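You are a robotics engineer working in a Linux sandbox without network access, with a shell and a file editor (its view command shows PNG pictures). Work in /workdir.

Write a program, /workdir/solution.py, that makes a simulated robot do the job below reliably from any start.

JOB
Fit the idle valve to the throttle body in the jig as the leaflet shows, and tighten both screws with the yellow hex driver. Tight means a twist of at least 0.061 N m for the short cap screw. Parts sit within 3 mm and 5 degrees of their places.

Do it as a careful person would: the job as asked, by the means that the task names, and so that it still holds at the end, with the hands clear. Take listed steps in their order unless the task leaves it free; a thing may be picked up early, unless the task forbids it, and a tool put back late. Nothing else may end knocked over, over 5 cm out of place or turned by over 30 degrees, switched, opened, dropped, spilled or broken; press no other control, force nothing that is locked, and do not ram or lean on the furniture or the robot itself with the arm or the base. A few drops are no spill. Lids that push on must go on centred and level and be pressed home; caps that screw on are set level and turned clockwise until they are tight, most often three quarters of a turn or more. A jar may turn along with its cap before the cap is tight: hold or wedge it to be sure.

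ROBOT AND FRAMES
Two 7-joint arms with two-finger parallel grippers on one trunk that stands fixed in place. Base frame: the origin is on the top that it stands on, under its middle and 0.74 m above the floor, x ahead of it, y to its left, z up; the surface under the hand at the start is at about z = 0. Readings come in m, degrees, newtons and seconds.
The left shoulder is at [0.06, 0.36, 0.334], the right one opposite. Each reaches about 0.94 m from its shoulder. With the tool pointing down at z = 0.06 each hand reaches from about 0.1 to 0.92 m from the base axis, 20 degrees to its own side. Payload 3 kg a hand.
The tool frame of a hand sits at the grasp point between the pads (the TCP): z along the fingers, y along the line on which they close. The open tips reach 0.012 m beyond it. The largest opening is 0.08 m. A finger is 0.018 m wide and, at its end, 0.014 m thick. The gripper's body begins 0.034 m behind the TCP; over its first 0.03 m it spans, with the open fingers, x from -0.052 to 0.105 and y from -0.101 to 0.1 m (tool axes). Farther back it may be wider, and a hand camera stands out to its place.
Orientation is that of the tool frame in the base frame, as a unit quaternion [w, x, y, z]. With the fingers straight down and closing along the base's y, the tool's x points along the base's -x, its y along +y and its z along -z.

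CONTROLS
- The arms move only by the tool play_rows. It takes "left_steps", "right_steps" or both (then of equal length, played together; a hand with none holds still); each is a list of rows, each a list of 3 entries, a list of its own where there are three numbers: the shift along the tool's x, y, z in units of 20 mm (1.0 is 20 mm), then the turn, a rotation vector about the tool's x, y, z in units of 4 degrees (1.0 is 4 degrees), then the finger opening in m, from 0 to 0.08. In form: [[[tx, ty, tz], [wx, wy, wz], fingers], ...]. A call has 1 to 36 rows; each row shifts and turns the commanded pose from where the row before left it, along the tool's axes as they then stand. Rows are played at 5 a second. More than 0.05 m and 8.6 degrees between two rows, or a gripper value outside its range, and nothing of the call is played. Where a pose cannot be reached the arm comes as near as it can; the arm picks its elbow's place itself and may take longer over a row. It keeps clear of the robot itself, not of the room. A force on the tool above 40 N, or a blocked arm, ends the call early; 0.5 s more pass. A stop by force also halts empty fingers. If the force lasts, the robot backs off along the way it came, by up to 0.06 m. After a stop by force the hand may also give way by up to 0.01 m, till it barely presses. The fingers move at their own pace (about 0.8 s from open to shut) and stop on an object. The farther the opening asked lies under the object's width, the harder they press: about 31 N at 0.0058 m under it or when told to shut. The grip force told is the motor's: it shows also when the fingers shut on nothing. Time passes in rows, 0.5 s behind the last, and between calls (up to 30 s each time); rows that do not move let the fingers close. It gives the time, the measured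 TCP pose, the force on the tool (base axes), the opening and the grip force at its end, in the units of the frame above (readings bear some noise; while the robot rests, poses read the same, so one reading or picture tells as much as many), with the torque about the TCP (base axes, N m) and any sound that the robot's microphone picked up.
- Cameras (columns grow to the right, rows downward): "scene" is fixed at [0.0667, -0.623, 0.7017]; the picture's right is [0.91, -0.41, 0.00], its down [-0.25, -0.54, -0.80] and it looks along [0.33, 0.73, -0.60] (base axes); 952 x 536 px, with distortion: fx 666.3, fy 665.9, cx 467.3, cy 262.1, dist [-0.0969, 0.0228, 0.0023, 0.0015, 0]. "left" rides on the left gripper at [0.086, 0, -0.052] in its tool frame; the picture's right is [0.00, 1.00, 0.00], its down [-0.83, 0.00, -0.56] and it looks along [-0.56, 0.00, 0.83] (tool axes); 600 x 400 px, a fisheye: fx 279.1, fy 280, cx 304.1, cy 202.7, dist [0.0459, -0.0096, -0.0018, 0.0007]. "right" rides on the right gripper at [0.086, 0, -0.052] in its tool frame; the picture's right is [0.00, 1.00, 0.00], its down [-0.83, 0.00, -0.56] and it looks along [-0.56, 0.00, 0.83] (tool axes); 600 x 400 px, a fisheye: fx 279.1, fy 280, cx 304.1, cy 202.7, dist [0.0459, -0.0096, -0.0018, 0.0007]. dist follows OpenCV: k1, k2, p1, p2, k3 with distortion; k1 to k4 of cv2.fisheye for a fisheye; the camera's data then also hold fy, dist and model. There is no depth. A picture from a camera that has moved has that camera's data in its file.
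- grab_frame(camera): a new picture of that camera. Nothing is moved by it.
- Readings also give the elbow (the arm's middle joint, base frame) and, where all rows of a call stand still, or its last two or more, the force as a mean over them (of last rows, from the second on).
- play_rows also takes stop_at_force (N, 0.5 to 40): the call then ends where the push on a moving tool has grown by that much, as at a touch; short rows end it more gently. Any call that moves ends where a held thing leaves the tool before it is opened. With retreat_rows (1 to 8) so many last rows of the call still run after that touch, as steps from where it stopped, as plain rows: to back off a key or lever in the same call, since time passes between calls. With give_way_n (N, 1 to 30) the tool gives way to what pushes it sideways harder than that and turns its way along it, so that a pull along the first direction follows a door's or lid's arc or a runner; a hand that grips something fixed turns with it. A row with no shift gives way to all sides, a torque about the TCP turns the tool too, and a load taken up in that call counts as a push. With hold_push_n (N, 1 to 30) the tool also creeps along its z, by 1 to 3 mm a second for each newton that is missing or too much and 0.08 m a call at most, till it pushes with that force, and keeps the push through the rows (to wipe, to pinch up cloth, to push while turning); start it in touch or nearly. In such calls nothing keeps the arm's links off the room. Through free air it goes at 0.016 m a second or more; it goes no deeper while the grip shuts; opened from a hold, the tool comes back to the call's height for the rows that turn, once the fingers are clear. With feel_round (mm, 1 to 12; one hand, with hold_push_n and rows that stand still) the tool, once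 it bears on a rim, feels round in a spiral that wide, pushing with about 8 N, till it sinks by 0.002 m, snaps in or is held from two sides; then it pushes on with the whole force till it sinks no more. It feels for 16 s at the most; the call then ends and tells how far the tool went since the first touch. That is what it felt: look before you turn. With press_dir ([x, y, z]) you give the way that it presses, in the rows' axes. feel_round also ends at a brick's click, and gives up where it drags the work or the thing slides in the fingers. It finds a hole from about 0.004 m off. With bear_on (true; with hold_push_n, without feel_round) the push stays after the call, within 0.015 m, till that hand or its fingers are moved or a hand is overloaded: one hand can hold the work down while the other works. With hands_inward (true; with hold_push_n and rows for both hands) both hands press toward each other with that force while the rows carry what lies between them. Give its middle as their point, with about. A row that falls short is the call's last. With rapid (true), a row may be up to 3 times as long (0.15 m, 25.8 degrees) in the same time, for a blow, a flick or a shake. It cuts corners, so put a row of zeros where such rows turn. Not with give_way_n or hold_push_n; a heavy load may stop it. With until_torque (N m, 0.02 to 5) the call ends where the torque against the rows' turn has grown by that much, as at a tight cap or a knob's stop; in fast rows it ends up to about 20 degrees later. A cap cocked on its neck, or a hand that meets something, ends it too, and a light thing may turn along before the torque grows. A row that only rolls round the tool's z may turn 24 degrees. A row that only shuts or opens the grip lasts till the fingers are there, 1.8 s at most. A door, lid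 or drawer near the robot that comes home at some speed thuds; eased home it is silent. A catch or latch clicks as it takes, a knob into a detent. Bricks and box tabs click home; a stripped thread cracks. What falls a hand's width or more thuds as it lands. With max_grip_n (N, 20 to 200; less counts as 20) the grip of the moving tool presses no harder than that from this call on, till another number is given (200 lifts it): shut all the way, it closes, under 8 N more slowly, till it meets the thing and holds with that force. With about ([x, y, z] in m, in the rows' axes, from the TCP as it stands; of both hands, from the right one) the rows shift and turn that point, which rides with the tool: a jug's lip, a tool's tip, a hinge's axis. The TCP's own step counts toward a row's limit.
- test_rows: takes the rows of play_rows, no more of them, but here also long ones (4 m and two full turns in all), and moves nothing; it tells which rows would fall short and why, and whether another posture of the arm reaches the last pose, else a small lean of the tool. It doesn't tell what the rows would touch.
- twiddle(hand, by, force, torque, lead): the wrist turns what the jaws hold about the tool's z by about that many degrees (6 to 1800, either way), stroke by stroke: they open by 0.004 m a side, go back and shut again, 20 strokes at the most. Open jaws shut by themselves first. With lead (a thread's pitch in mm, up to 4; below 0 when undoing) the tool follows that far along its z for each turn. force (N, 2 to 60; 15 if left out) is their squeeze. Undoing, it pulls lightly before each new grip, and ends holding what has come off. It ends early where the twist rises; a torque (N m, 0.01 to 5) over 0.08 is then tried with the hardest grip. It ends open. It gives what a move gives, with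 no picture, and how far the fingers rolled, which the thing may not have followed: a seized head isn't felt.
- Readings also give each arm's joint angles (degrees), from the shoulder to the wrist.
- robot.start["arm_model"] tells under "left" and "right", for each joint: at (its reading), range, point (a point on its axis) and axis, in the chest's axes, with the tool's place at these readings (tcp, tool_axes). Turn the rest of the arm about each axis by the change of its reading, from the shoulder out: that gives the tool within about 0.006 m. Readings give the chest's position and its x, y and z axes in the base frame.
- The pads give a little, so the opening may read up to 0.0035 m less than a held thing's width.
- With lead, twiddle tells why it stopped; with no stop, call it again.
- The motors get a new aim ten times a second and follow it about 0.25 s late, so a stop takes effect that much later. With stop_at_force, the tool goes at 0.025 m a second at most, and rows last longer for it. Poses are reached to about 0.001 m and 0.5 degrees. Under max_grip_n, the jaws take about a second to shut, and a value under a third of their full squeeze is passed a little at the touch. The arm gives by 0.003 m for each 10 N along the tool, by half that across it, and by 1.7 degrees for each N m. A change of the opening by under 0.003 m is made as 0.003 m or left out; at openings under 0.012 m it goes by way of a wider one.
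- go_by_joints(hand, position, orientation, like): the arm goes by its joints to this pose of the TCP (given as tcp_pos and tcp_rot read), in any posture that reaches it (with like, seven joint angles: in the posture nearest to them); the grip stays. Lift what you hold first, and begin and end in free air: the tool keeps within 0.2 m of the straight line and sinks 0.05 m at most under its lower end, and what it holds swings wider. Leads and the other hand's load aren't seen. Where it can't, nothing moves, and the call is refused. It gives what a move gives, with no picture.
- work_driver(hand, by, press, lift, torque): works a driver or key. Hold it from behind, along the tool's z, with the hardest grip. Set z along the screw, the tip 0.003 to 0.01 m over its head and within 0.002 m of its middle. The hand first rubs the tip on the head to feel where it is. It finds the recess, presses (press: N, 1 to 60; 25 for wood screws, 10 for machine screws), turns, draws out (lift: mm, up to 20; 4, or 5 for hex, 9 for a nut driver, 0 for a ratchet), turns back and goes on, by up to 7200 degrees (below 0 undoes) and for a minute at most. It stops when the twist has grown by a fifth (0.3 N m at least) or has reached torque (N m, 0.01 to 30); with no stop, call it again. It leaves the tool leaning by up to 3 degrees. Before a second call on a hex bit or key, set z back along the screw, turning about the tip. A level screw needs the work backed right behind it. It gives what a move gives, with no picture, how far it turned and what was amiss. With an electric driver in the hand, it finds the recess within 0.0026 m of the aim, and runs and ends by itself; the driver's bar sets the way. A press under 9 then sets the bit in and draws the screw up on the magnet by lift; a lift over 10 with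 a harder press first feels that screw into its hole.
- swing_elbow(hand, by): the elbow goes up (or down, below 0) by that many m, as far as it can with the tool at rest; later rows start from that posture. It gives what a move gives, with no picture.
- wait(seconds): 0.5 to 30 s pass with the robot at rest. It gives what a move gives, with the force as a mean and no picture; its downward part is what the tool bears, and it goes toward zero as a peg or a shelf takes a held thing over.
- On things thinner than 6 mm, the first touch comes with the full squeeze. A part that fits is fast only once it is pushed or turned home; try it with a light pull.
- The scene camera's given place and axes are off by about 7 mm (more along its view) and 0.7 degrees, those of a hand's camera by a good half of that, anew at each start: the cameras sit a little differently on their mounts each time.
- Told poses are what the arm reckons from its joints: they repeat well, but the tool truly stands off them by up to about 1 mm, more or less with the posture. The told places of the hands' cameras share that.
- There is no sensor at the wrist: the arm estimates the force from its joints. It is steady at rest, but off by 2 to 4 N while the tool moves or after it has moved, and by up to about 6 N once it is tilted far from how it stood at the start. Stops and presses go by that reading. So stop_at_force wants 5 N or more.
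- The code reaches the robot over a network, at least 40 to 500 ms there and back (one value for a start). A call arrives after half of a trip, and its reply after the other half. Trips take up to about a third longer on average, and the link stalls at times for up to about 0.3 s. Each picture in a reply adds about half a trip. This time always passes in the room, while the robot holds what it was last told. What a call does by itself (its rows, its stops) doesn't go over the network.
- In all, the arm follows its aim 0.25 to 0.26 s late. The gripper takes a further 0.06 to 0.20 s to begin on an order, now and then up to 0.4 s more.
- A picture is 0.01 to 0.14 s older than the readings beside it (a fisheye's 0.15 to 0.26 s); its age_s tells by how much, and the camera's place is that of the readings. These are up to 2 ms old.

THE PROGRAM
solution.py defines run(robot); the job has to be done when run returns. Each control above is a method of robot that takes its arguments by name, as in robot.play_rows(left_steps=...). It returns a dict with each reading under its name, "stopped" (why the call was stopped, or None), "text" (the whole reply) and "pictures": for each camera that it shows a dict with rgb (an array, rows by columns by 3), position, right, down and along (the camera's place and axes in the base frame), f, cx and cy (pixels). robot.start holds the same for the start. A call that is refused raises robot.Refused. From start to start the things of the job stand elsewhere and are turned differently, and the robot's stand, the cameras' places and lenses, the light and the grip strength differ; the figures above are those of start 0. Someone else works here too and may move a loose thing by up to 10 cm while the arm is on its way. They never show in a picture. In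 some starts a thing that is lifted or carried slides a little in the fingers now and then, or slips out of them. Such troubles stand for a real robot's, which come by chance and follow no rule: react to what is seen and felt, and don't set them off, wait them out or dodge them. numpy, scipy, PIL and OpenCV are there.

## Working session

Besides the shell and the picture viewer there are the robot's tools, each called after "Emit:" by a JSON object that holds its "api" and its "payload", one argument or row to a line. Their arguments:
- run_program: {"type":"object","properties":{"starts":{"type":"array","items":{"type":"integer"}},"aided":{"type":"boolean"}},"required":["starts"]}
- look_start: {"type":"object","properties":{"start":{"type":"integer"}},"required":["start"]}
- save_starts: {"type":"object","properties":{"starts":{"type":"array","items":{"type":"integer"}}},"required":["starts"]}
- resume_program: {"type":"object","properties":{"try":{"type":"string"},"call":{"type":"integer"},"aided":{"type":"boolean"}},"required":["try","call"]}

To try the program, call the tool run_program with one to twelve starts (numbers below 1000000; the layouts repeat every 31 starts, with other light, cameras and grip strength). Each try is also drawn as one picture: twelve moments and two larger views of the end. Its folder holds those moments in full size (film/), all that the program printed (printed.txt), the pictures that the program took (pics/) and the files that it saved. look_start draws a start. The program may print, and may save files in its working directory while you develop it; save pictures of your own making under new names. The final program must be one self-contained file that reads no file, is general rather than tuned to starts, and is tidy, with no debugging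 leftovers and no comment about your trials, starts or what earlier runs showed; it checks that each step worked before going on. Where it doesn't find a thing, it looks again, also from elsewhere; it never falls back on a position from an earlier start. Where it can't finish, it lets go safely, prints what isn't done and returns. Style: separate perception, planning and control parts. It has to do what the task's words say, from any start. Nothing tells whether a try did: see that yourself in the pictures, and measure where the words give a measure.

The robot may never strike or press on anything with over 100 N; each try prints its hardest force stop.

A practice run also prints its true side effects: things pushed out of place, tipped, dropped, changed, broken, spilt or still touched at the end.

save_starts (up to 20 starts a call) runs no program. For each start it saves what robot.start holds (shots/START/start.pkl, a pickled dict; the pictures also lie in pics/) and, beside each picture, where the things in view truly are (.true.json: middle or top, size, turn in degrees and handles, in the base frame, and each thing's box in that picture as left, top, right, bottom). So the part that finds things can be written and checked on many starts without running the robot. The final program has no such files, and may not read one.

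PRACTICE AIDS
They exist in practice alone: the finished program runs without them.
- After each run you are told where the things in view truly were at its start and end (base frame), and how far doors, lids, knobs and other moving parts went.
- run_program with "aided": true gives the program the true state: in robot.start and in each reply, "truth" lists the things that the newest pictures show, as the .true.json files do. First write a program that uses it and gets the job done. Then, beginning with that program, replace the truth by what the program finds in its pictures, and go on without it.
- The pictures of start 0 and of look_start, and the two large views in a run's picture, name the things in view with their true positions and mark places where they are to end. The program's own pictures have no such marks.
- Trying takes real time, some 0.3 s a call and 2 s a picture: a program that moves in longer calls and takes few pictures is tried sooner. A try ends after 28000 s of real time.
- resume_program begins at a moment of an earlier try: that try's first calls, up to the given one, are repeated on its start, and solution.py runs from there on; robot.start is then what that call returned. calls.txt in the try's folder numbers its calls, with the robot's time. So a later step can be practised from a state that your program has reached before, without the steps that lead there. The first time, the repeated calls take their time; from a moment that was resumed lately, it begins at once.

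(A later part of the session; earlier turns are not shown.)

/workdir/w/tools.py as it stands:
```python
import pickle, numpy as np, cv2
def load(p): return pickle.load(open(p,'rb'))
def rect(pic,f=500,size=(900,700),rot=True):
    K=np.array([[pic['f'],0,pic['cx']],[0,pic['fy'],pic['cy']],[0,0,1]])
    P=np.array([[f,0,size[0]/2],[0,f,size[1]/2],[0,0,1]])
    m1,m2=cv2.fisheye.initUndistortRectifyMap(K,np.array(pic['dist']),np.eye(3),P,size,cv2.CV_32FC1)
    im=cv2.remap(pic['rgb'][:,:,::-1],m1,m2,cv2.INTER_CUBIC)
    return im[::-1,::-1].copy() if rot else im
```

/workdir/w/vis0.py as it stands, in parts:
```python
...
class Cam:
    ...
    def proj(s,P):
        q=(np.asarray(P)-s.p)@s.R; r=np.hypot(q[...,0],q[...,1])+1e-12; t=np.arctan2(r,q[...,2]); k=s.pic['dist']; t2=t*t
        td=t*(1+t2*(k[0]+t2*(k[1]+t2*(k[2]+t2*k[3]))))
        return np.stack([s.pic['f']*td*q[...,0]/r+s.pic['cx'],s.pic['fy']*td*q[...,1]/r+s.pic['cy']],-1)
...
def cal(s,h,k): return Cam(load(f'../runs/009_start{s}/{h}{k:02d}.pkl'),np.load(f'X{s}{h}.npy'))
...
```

View /workdir/w/a.jpg

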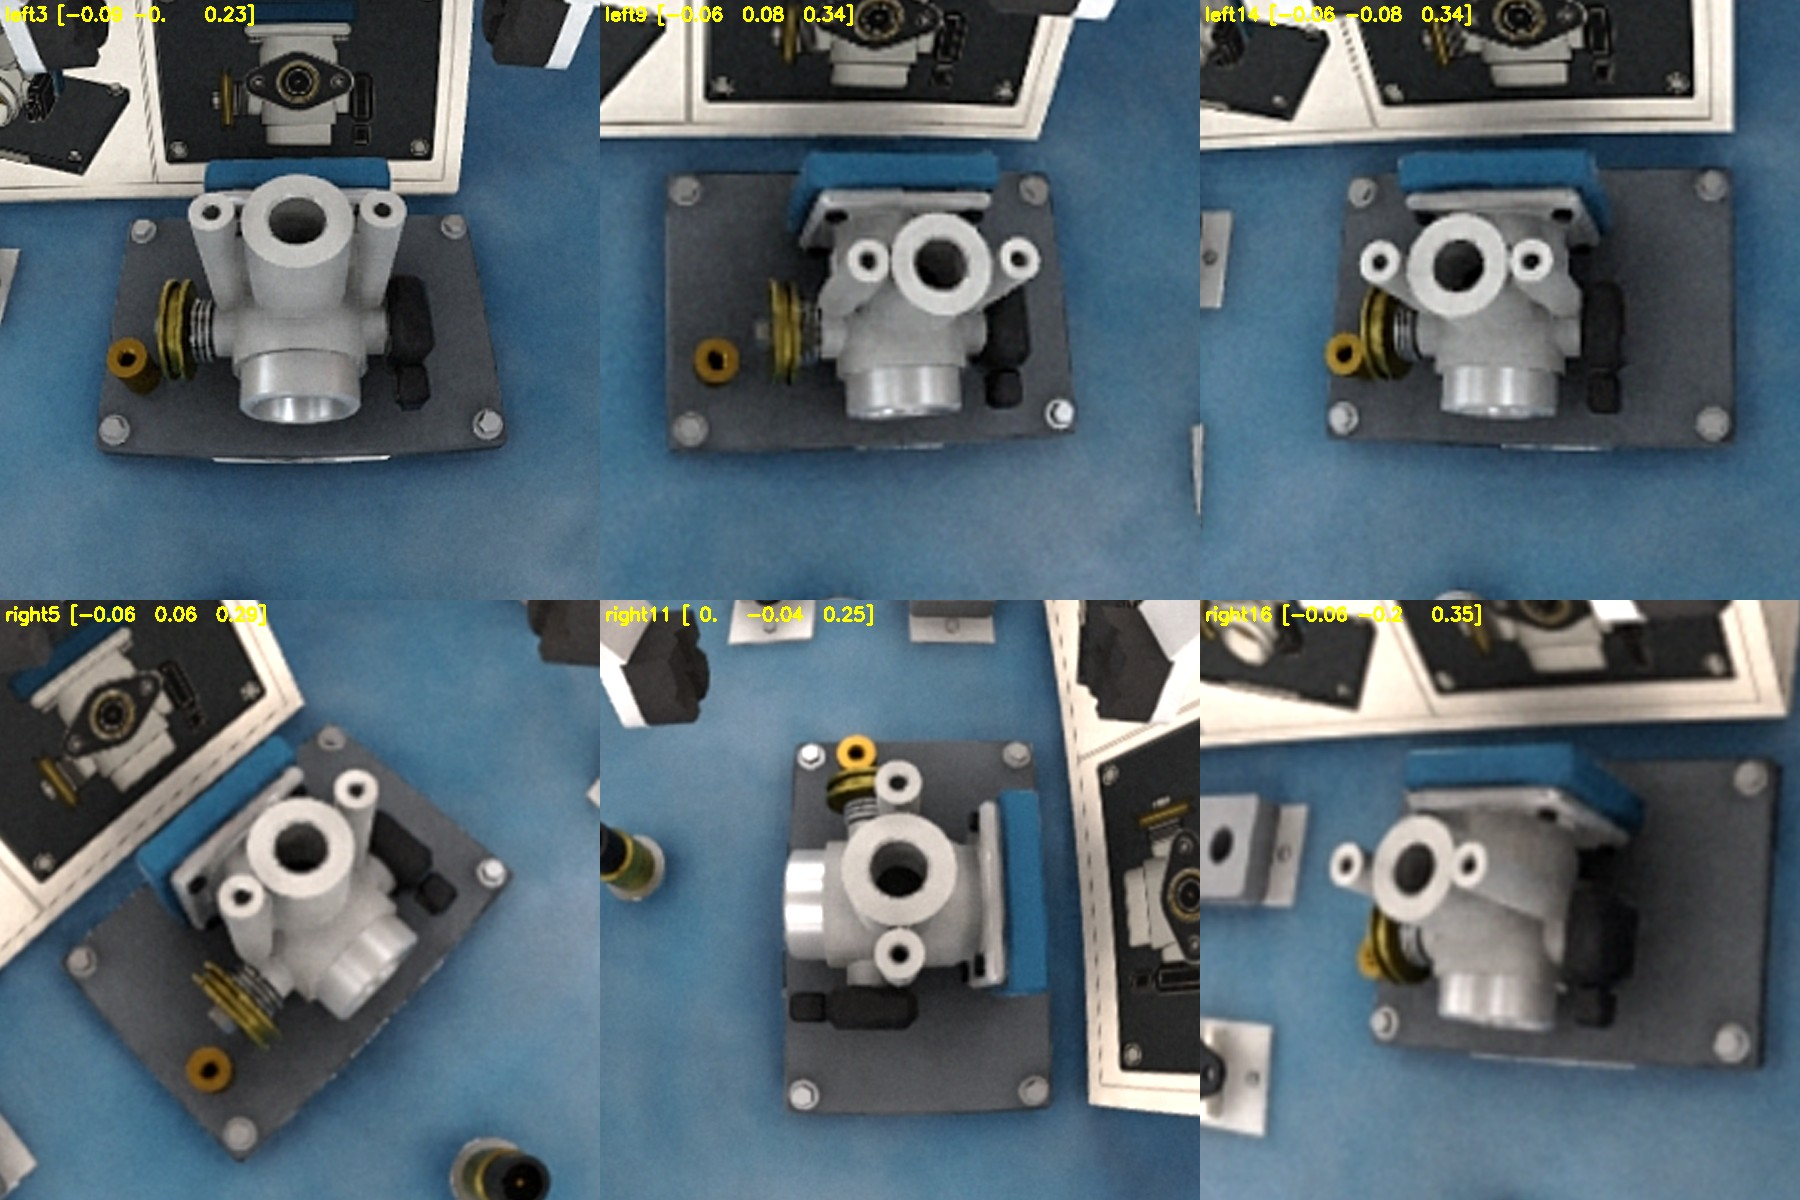

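```bash
mkdir -p /workdir/src && cd /workdir/src && cat > a_geometry.py <<'EOF'
"""Fit the idle valve to the throttle body in the jig and tighten both screws.

The order is the leaflet's: slide, stepper motor, retaining plate, two screws, hex driver.

Parts of the program: geometry, models, perception, planning, control, and the job itself.
Lengths are in metres (shapes are drawn in millimetres); poses are 4 x 4 matrices.
"""
import copy
import functools
import itertools
from dataclasses import dataclass

import cv2
import numpy as np
from scipy.optimize import least_squares
from scipy.spatial.transform import Rotation

# ======================================================================================
# Geometry
# ======================================================================================

MM = 0.001
X, Y, Z = np.eye(3)


def unit(vector):
    return vector / np.linalg.norm(vector, axis=-1, keepdims=True)


def heading(degrees):
    """The level unit vector that lies so many degrees to the left of x."""
    return np.array([np.cos(np.radians(degrees)), np.sin(np.radians(degrees)), 0.0])


def frame(axes=np.eye(3), at=(0, 0, 0)):
    pose = np.eye(4)
    pose[:3, :3], pose[:3, 3] = axes, at
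    return pose


def shift(vector):
    return frame(at=vector)


def turn(axis, degrees):
    return twist(np.r_[0, 0, 0, np.radians(degrees) * axis])


def twist(change):
    """The pose made of a shift and a rotation vector, six numbers in all."""
    return frame(cv2.Rodrigues(np.asarray(change[3:], float))[0], change[:3])


def difference(start, end):
    """The six numbers for which start @ twist(numbers) is end."""
    step = inverse(start) @ end
    return np.r_[step[:3, 3], Rotation.from_matrix(step[:3, :3]).as_rotvec()]


def inverse(pose):
    return frame(pose[:3, :3].T, -pose[:3, :3].T @ pose[:3, 3])


def apply(pose, points):
    """Points carried by a pose, or by each of a stack of poses."""
    if pose.ndim == 2:
        return points @ pose[:3, :3].T + pose[:3, 3]
    return points @ pose[:, :3, :3].transpose(0, 2, 1) + pose[:, None, :3, 3]


def aligned(axis, at, side=X):
    """A pose with its z along axis and its x as near to side as can be."""
    axis = unit(axis)
    if abs(axis @ unit(side)) > 0.99:
        side = np.roll(axis, 1) * [1, -1, 1]
    across = unit(np.cross(axis, side))
    return frame(np.column_stack([np.cross(across, axis), across, axis]), at)


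def apart(one, other):
    """The distance between the origins of two poses."""
    return np.linalg.norm(one[:3, 3] - other[:3, 3])


def angle(one, other):
    """The angle between two directions, in degrees."""
    return np.degrees(np.arccos(np.clip(unit(one) @ unit(other), -1, 1)))


class Solid:
    """A convex prism: an anticlockwise polygon drawn out along z, and then placed."""

    def __init__(self, polygon, low, high, colour=None, pose=np.eye(4)):
        self.polygon, self.low, self.high = np.asarray(polygon, float), low, high
        self.colour, self.pose = colour, pose
        self.sides = np.roll(self.polygon, -1, 0) - self.polygon
        self.outward = unit(np.column_stack([self.sides[:, 1], -self.sides[:, 0], 0 * self.sides[:, 0]]))
        self.corners = apply(pose, np.vstack([self._level(self.polygon, low), self._level(self.polygon, high)]))
        self.normals = np.vstack([self.outward, -Z, Z]) @ pose[:3, :3].T
        self.offsets = (self.corners @ self.normals.T).max(0)
        self.bounds = self.corners.min(0), self.corners.max(0)

    @staticmethod
    def _level(points, height):
        return np.column_stack([points, np.full(len(points), height)])

    def _rim(self, spacing):
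        """Evenly spread points round the polygon, and the side that each lies on."""
        lengths = np.linalg.norm(self.sides, axis=1)
        ends = np.cumsum(lengths)
        count = max(8, int(ends[-1] / spacing))
        runs = (np.arange(count) + 0.5) * ends[-1] / count
        side = np.searchsorted(ends, runs)
        return self.polygon[side] + self.sides[side] * (1 - (ends[side] - runs) / lengths[side])[:, None], side

    def _heights(self, spacing):
        count = int(round((self.high - self.low) / spacing))
        return self.low + (np.arange(count) + 0.5) * (self.high - self.low) / max(count, 1)

    def edges(self, spacing):
        """Points on the edges, each with its tangent and the normals of the two faces that meet there."""
        rim, side = self._rim(spacing)
        along, same = self._level(unit(self.sides), 0)[side], np.ones((len(rim), 1))
        rows = [(self._level(rim, self.high), along, self.outward[side], same * Z)]
        if self.high - self.low > 0.1 * MM:
            rows.append((self._level(rim, self.low), along, self.outward[side], same * -Z))
        rows += [(self._level(self.polygon, height), np.tile(Z, (len(self.polygon), 1)), self.outward,
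                  np.roll(self.outward, 1, 0)) for height in self._heights(spacing)]
        points, *directions = map(np.vstack, zip(*rows))
        return np.stack([apply(self.pose, points)] + [d @ self.pose[:3, :3].T for d in directions], 1)

    def skin(self, spacing):
        """Points on the faces, each with its normal."""
        rim, side = self._rim(spacing)
        middle = self.polygon.mean(0)
        rings = max(1, int(round(np.linalg.norm(rim - middle, axis=1).min() / spacing)))
        cap = np.vstack([(middle + (rim - middle) * ring / (rings + 0.5))[::int(round(rings / ring))]
                         for ring in range(1, rings + 1)])
        rows = [(self._level(cap, height), np.tile(way, (len(cap), 1)))
                for height, way in ((self.low, -Z), (self.high, Z))]
        rows += [(self._level(rim, height), self.outward[side]) for height in self._heights(spacing)]
        points, normals = map(np.vstack, zip(*rows))
        return np.stack([apply(self.pose, points), normals @ self.pose[:3, :3].T], 1)

    def shell(self, spacing):
        """Points all over the solid, corners and edges included."""
        smooth = len(self.polygon) > 8
        edges = self.edges(spacing)
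        edges = edges[(edges[:, 2] * edges[:, 3]).sum(1) < 0.8]
        return np.vstack([self.skin(spacing)[:, 0], edges[:, 0], self.corners[:0 if smooth else None]])

    def distance(self, points):
        """How far points lie outside (below 0: inside); never more than the true distance."""
        return (points @ self.normals.T - self.offsets).max(-1)

    def hides(self, points, eye):
        """Whether the solid stands between the eye and each point."""
        height = points @ self.normals.T - self.offsets + 0.01 * MM
        slope = (eye - points) @ self.normals.T
        crossing = -height / np.where(np.abs(slope) < 1e-12, 1e-12, slope)
        enters = np.where(slope < 0, crossing, 0).max(1).clip(0)
        leaves = np.where(slope >= 0, crossing, 1).min(1).clip(None, 1)
        return (leaves - enters) * np.linalg.norm(eye - points, axis=1) > 0.01 * MM


def circle(radius, x=0, y=0, corners=32):
    angles = np.arange(corners) * 2 * np.pi / corners
    return np.column_stack([x + radius * np.cos(angles), y + radius * np.sin(angles)]) * MM


def box(xs, ys, zs, colour=None):
    (x0, x1), (y0, y1) = sorted(xs), sorted(ys)
    return Solid(np.array([[x0, y0], [x1, y0], [x1, y1], [x0, y1]]) * MM, zs[0] * MM, zs[1] * MM, colour)


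def rod(radius, span, colour=None, at=(0, 0, 0), axis=Z, corners=32):
    """A cylinder that runs over span along an axis through at."""
    return Solid(circle(radius, corners=corners), span[0] * MM, span[1] * MM, colour, aligned(axis, np.array(at) * MM))


def hole(radius, at, colour="hole", axis=Z):
    """The mouth of a hole, drawn as a thin disc on its face."""
    return rod(radius, (-0.02, 0.04), colour, at, axis)


class Thing:
    """Solids that move together. Edge and skin points are spaced by grain."""

    def __init__(self, name, solids, grain=4 * MM):
        self.name, self.solids, self.grain, self.pose = name, solids, grain, np.eye(4)
        corners = np.vstack([solid.corners for solid in solids])
        self.bounds = corners.min(0), corners.max(0)
        self._samples = {}

    def at(self, pose):
        placed = copy.copy(self)
        placed.pose = pose
        return placed

    @property
    def corners(self):
        return apply(self.pose, np.vstack([solid.corners for solid in self.solids]))

    @property
    def middle(self):
        return apply(self.pose, np.mean(self.bounds, axis=0))

    def _sampled(self, kind, spacing):
        """The samples of one kind from all solids, and the colour of the solid that each is from."""
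        if (kind, spacing) not in self._samples:
            parts = [getattr(solid, kind)(spacing) for solid in self.solids]
            colours = np.repeat([solid.colour or "" for solid in self.solids], [len(part) for part in parts])
            self._samples[kind, spacing] = np.concatenate(parts), colours
        return self._samples[kind, spacing]

    def shell(self, spacing):
        return apply(self.pose, self._sampled("shell", spacing)[0])

    def outline(self, eye):
        """Points and tangents, in its own frame, of the edges of its coloured solids that the eye sees."""
        eye = apply(inverse(self.pose), eye)
        edges, colours = self._sampled("edges", self.grain)
        points, tangents, one, other = edges.transpose(1, 0, 2)
        front = [((eye - points) * normal).sum(1) > 0 for normal in (one, other)]
        crease = front[0] & front[1] & ((one * other).sum(1) < 0.8)
        keep = np.flatnonzero(((front[0] != front[1]) | crease) & (colours != ""))
        keep = keep[~self._hides(points[keep], eye)]
        return points[keep], tangents[keep]

    def patches(self, eye):
        """Points, in its own frame, on the coloured faces that the eye sees well, and their colours."""
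        eye = apply(inverse(self.pose), eye)
        skin, colours = self._sampled("skin", self.grain)
        keep = np.flatnonzero(((unit(eye - skin[:, 0]) * skin[:, 1]).sum(1) > 0.45) & (colours != ""))
        keep = keep[~self._hides(skin[keep, 0], eye)]
        return skin[keep, 0], colours[keep]

    def _hides(self, points, eye):
        hidden = np.zeros(len(points), bool)
        slope = np.where(np.abs(eye - points) < 1e-12, 1e-12, eye - points)

        def crossing(bounds, among):
            ends = [(bound - points[among]) / slope[among] for bound in bounds]
            return among[np.minimum(*ends).max(1).clip(0) < np.maximum(*ends).min(1).clip(None, 1)]

        near = crossing(self.bounds, np.arange(len(points)))
        for solid in self.solids if len(near) else ():
            among = crossing(solid.bounds, near[~hidden[near]])
            hidden[among] = solid.hides(points[among], eye)
        return hidden

    def hides(self, points, eye):
        back = inverse(self.pose)
        return self._hides(apply(back, points), apply(back, eye))

    def distance(self, points, reach):
        """How far points lie from it; distances beyond reach are given as reach."""
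        points = apply(inverse(self.pose), points)
        distances = np.full(len(points), float(reach))

        def within(bounds, among):
            for k in (2, 1, 0):
                among = among[(points[among, k] > bounds[0][k] - reach) & (points[among, k] < bounds[1][k] + reach)]
            return among

        near = within(self.bounds, np.arange(len(points)))
        for solid in self.solids if len(near) else ():
            among = within(solid.bounds, near)
            distances[among] = np.minimum(distances[among], solid.distance(points[among]))
        return distances


EOF
cat > b_models.py <<'EOF'
# ======================================================================================
# Models: the parts, the fixtures and the hand. Solids with a colour are looked for in
# pictures; those without one are only kept clear of.
# ======================================================================================

def lozenge():
    points = np.vstack([circle(18.5, corners=64), circle(9, 24), circle(9, -24)]).astype(np.float32)
    return cv2.convexHull(points)[:, 0]


# Each part has its origin at its lower end and its z upward, as it stands when fitted.
SLIDE = Thing("slide", [rod(8, (0, 24), "brass"), hole(3, (0, 0, 24))], 1.5 * MM)
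MOTOR = Thing("motor", [rod(2.25, (0, 8), "metal"), rod(7.5, (8, 16), "black"), rod(15.5, (16, 19), "metal"),
                        rod(11, (19, 44), "brass"), rod(9, (44, 60), "black")], 2 * MM)
PLATE = Thing("plate", [Solid(lozenge(), 0, 4 * MM, "black"), hole(11.6, (0, 0, 4), "any"),
                        hole(2.7, (24, 0, 4), "any"), hole(2.7, (-24, 0, 4), "any")], 2 * MM)
SCREW = Thing("screw", [rod(2.5, (0, 16), "steel"), rod(4.25, (16, 21), "steel")], 1.2 * MM)
DRIVER = Thing("driver", [rod(2.2, (0, 50), "black"), rod(9, (50, 60), "black"),
                          rod(15.5, (60, 148), "yellow", corners=6), rod(8.5, (148, 152), "black")], 3 * MM)

# The fixtures are bolted down in one pattern. Its origin lies on the table, under the valve's bore.
BOSS_TOP, POST_TOP, POST_Y = 101.5, 105.4, 24.1
JIG = Thing("jig", [
    box((-50.3, 63.7), (-85, 85), (0, 12), "base"),
    *[rod(6.4, (12, 13), "metal", (x, y, 0)) for x in (-41, 56) for y in (-76.2, 76.2)],
    *[rod(5, (13, 18), None, (x, y, 0), corners=8) for x in (-41, 56) for y in (-76.2, 76.2)],
    box((34, 49), (-35, 35), (12, 72), "any"),
    box((22, 34), (-32, 32), (12, 70)),
    rod(24, (-27, 22), None, (0, 0, 41), X, 16), rod(21, (-43, -27), None, (0, 0, 41), X, 16),
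    rod(9, (-32, 53), None, (-13, 0, 41), Y, 12), rod(19, (37, 47), None, (-13, 0, 41), Y, 16),
    box((-42, 5), (-45, -30), (28, 54)),
    rod(16.1, (62, BOSS_TOP), "metal"), hole(8.2, (0, 0, BOSS_TOP)),
    *[rod(6.6, (50, POST_TOP), "metal", (0, y, 0)) for y in (-POST_Y, POST_Y)],
    *[hole(2.45, (0, y, POST_TOP)) for y in (-POST_Y, POST_Y)],
], 2.5 * MM)
HOLDERS = Thing("holders", [
    box((7, 53), (148, 292), (0, 3), "metal"), box((7, 53), (164.5, 275.5), (3, 21), "metal"),
    hole(8.3, (30, 185, 21)), hole(8.3, (30, 255, 21)),
    box((-94, -46), (152, 248), (0, 3), "metal"),
    box((-90, -50), (181, 186), (3, 14), "metal"), box((-90, -50), (214, 219), (3, 14), "metal"),
    box((-90, -50), (-252, -148), (0, 3), "metal"), box((-90, -50), (-236.5, -163.5), (3, 20), "metal"),
    box((20, 60), (-291, -229), (0, 3), "metal"), box((20, 60), (-275, -245), (3, 50), "metal"),
])
EOF
cd ../w && cat > ov.py <<'EOF'
import sys; sys.path.insert(0,'.')
exec(open('../src/a_geometry.py').read()+open('../src/b_models.py').read())
from vis0 import cal
def draw(c,things,ctr,rad,size=640,allsolids=True):
    u=c.proj(ctr); d=np.linalg.norm(c.p-ctr); r=rad/d*279; k=size/2/r
    M=np.array([[-1/k,0,u[0]+r],[0,-1/k,u[1]+r]]); im=cv2.warpAffine(c.rgb[:,:,::-1],M,(size,size),flags=cv2.INTER_CUBIC|cv2.WARP_INVERSE_MAP)
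    im=np.clip(255*(im/200.)**0.75,0,255).astype(np.uint8)
    for t in things:
        t2=Thing('x',[copy.copy(s) for s in t.solids],1.2*MM).at(t.pose)
        for s in t2.solids: s.colour='any'
        P,_=t2.outline(c.p); P=apply(t.pose,P)
        for o in things:
            if o is not t: P=P[~o.hides(P,c.p)]
        for v in ((u+r-c.proj(P))*k): cv2.circle(im,(int(round(v[0])),int(round(v[1]))),1,(0,0,255),-1)
    return im
if __name__=='__main__':
    B=shift([0.36,0.025,0]); th=[JIG.at(B),HOLDERS.at(B)]
    ims=[draw(cal(52,h,k),th,np.array([0.36,0.025,0.045]),0.085) for h,k in (('left',3),('left',19),('left',16),('right',6),('right',13),('right',19))]
    cv2.imwrite('a.jpg',np.vstack([np.hstack(ims[:3]),np.hstack(ims[3:])]),[1,90])
EOF
python3 ov.py
```

```text
(no output)
```

View /workdir/w/a.jpg

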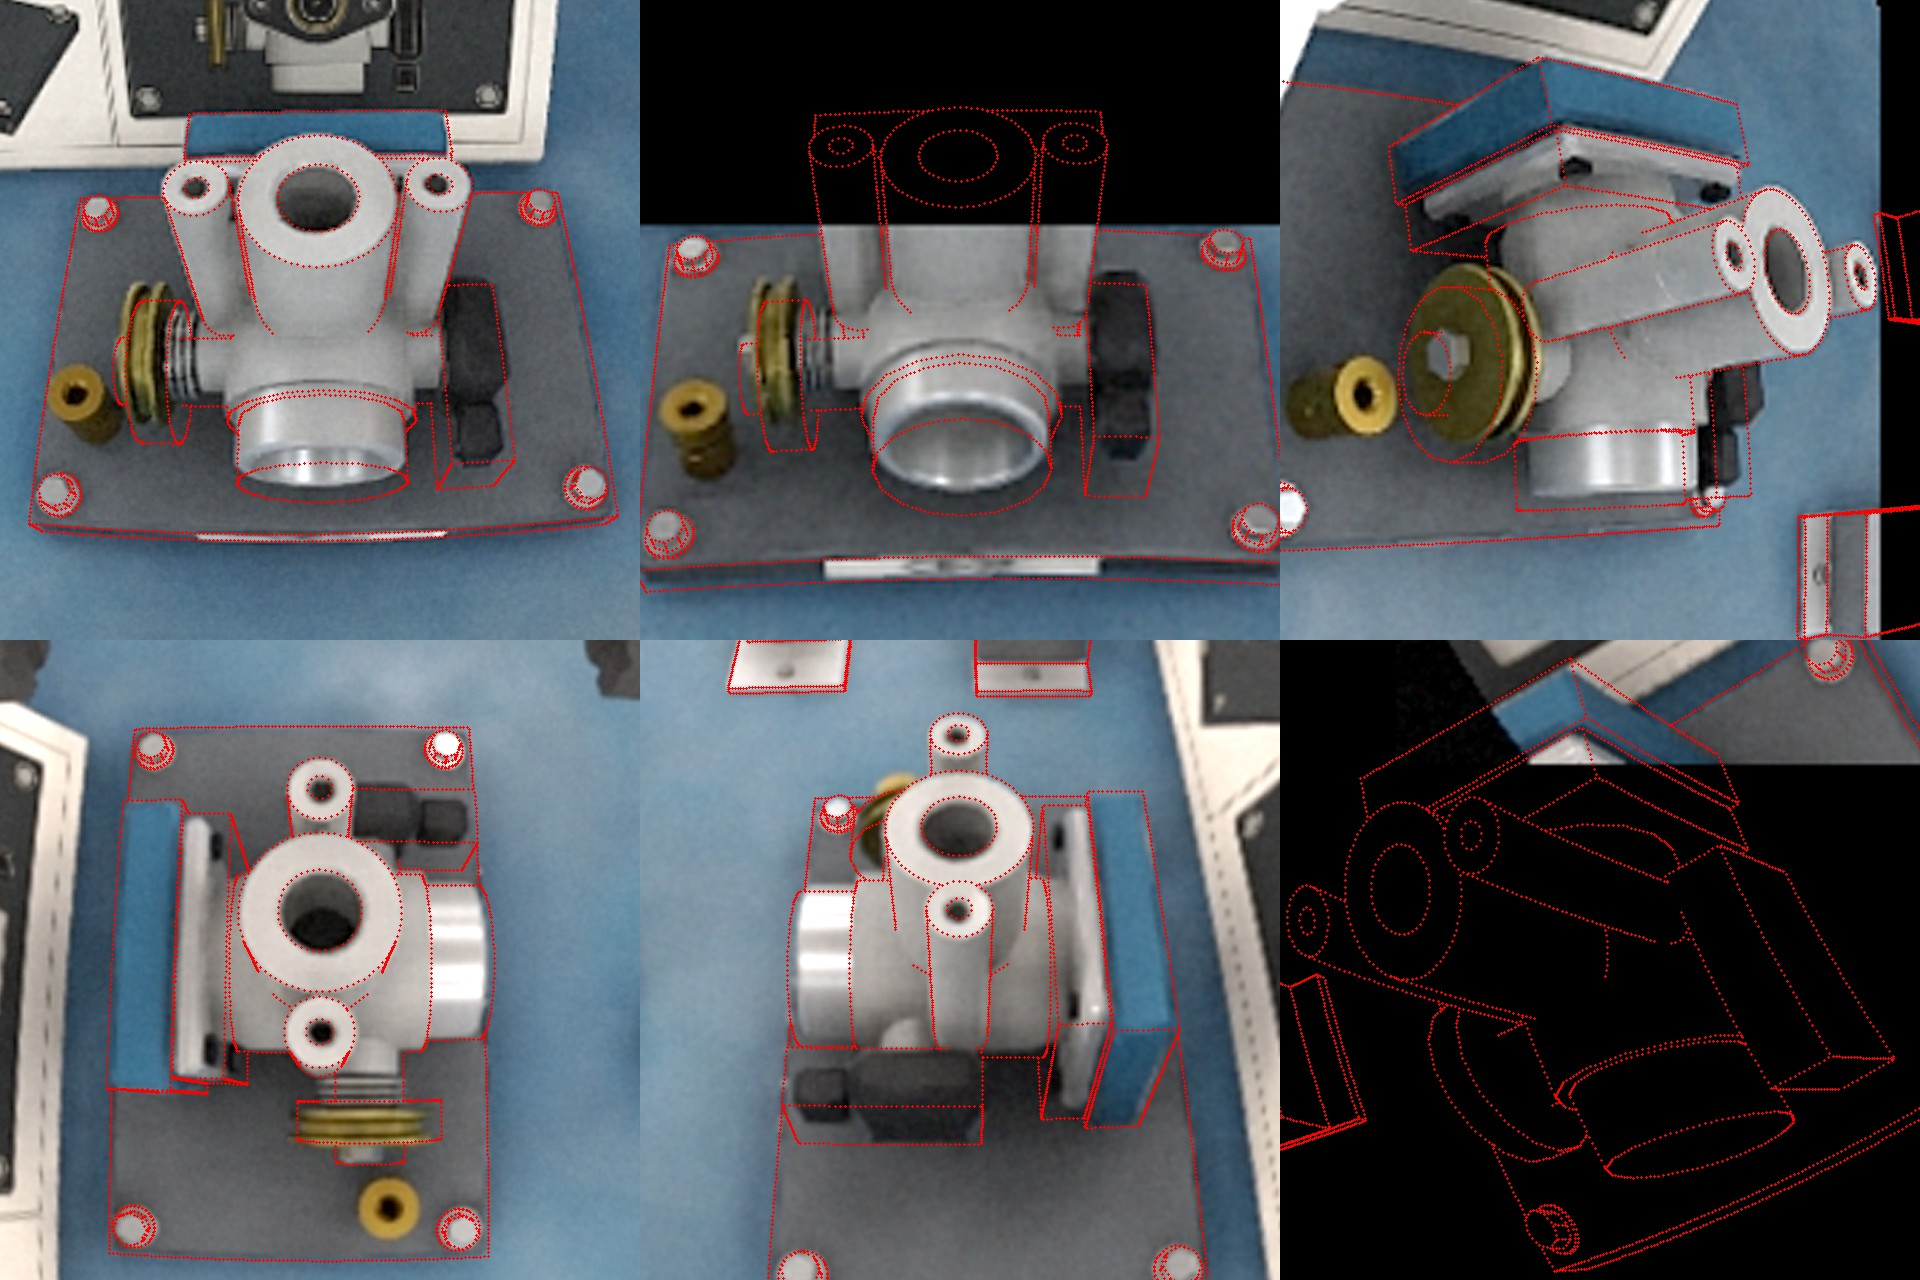

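```bash
cd /workdir/src && python3 - <<'EOF'
s=open('b_models.py').read()
old=s[s.index("    box((22, 34), (-32, 32)"):s.index("    rod(16.1,")]
new='''    box((27, 34), (-31, 31), (16, 74)),
    rod(24, (-25, 27), None, (0, 0, 46), X, 16), rod(20, (-41, -25), None, (0, 0, 46), X, 16),
    rod(9, (-31, 39), None, (-10, 0, 46), Y, 12), rod(18.5, (39, 47), None, (-10, 0, 46), Y, 16),
    rod(5, (47, 51), None, (-10, 0, 46), Y, 8),
    box((-26, 6), (-44, -30), (34, 58)), box((-40, -26), (-43, -31), (39, 52)),
'''
open('b_models.py','w').write(s.replace(old,new))
EOF
cd ../w && sed -i "s/(('left',3),('left',19),('left',16),('right',6),('right',13),('right',19))/(('left',3),('left',8),('left',16),('right',4),('right',13),('right',16))/" ov.py && python3 ov.py
```

```text
(no output)
```

View /workdir/w/a.jpg

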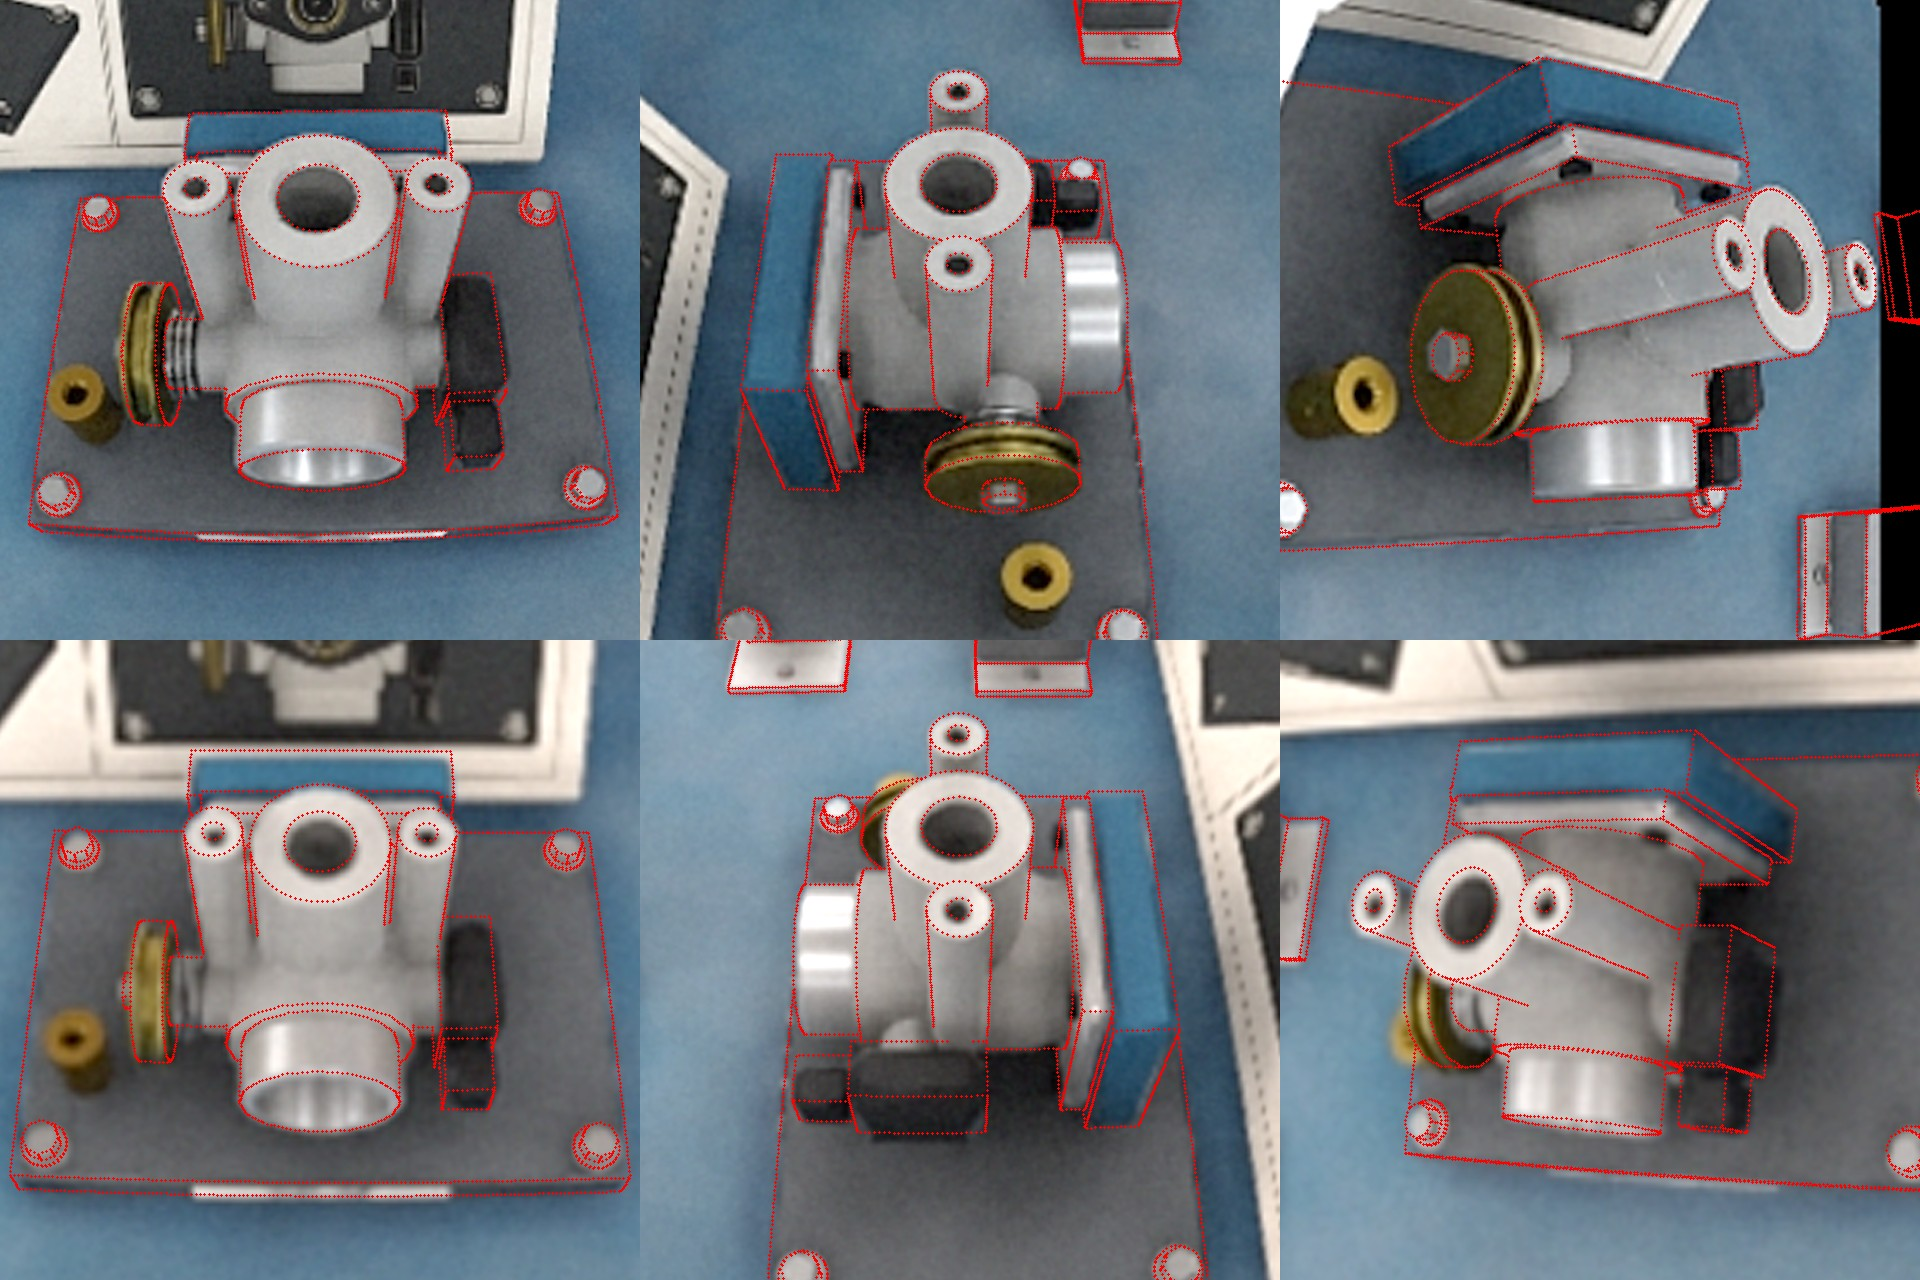

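```bash
cd /workdir && cat w/e7.py | head -60; python3 - <<'EOF'
import cv2,numpy as np
ims=[cv2.resize(cv2.imread(f'shots/{n}/pics/000_scene.png'),(952,536)) for n in (0,2,6,12)]
cv2.imwrite('w/a.jpg',np.vstack([np.hstack(ims[:2]),np.hstack(ims[2:])]),[1,88])
EOF
```

```text
def run(robot):
    L,Rr=setup(robot)
    J=np.array([0.36,-0.175,0.0])
    al=30; R=Rz(-20)@Ry(al)@DOWN; head=np.array([0.2365,-0.0697,0.0042]); h=np.array([-0.0043,0,0.0105])
    p=head-R@h
    L.go([0.3,-0.07,0.2],DOWN,0.02); L.go(p+Z*0.08,R); L.go(p+Z*0.01,R); L.go(p,R,step=0.003); L.show('at'); L.snap('a_open')
    L.grip(0); L.show('grip'); L.snap('a_held'); L.go(p+Z*0.03,R,step=0.01); L.show('lift'); L.snap('a_lift'); L.go(p+Z*0.18,R)
    Rp=Rz(-90)@Ry(al-84)@DOWN
    def at(z): return J+[0,0.024,z+0.0185]-Rp@h
    L.go(at(0.17),Rp); L.go(at(0.113),Rp); L.show('over'); L.snap('a_over'); tr(L,'screw')
    r=L.go(at(0.1015),Rp,step=0.002,stop_at_force=5); L.show('down'); L.snap('a_down'); tr(L,'screw')
    L.grip(0.016); tr(L,'screw'); L.go(L.cmd[0]-Rp[:,2]*0.03,Rp,step=0.01); L.snap('a_back'); L.go(J+[0,0.1,0.22],Rz(-90)@DOWN); L.go(J+[0,0.024,0.18],Rz(-90)@DOWN); L.snap('a_done'); tr(L,'screw'); tr(L,'plate')
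```

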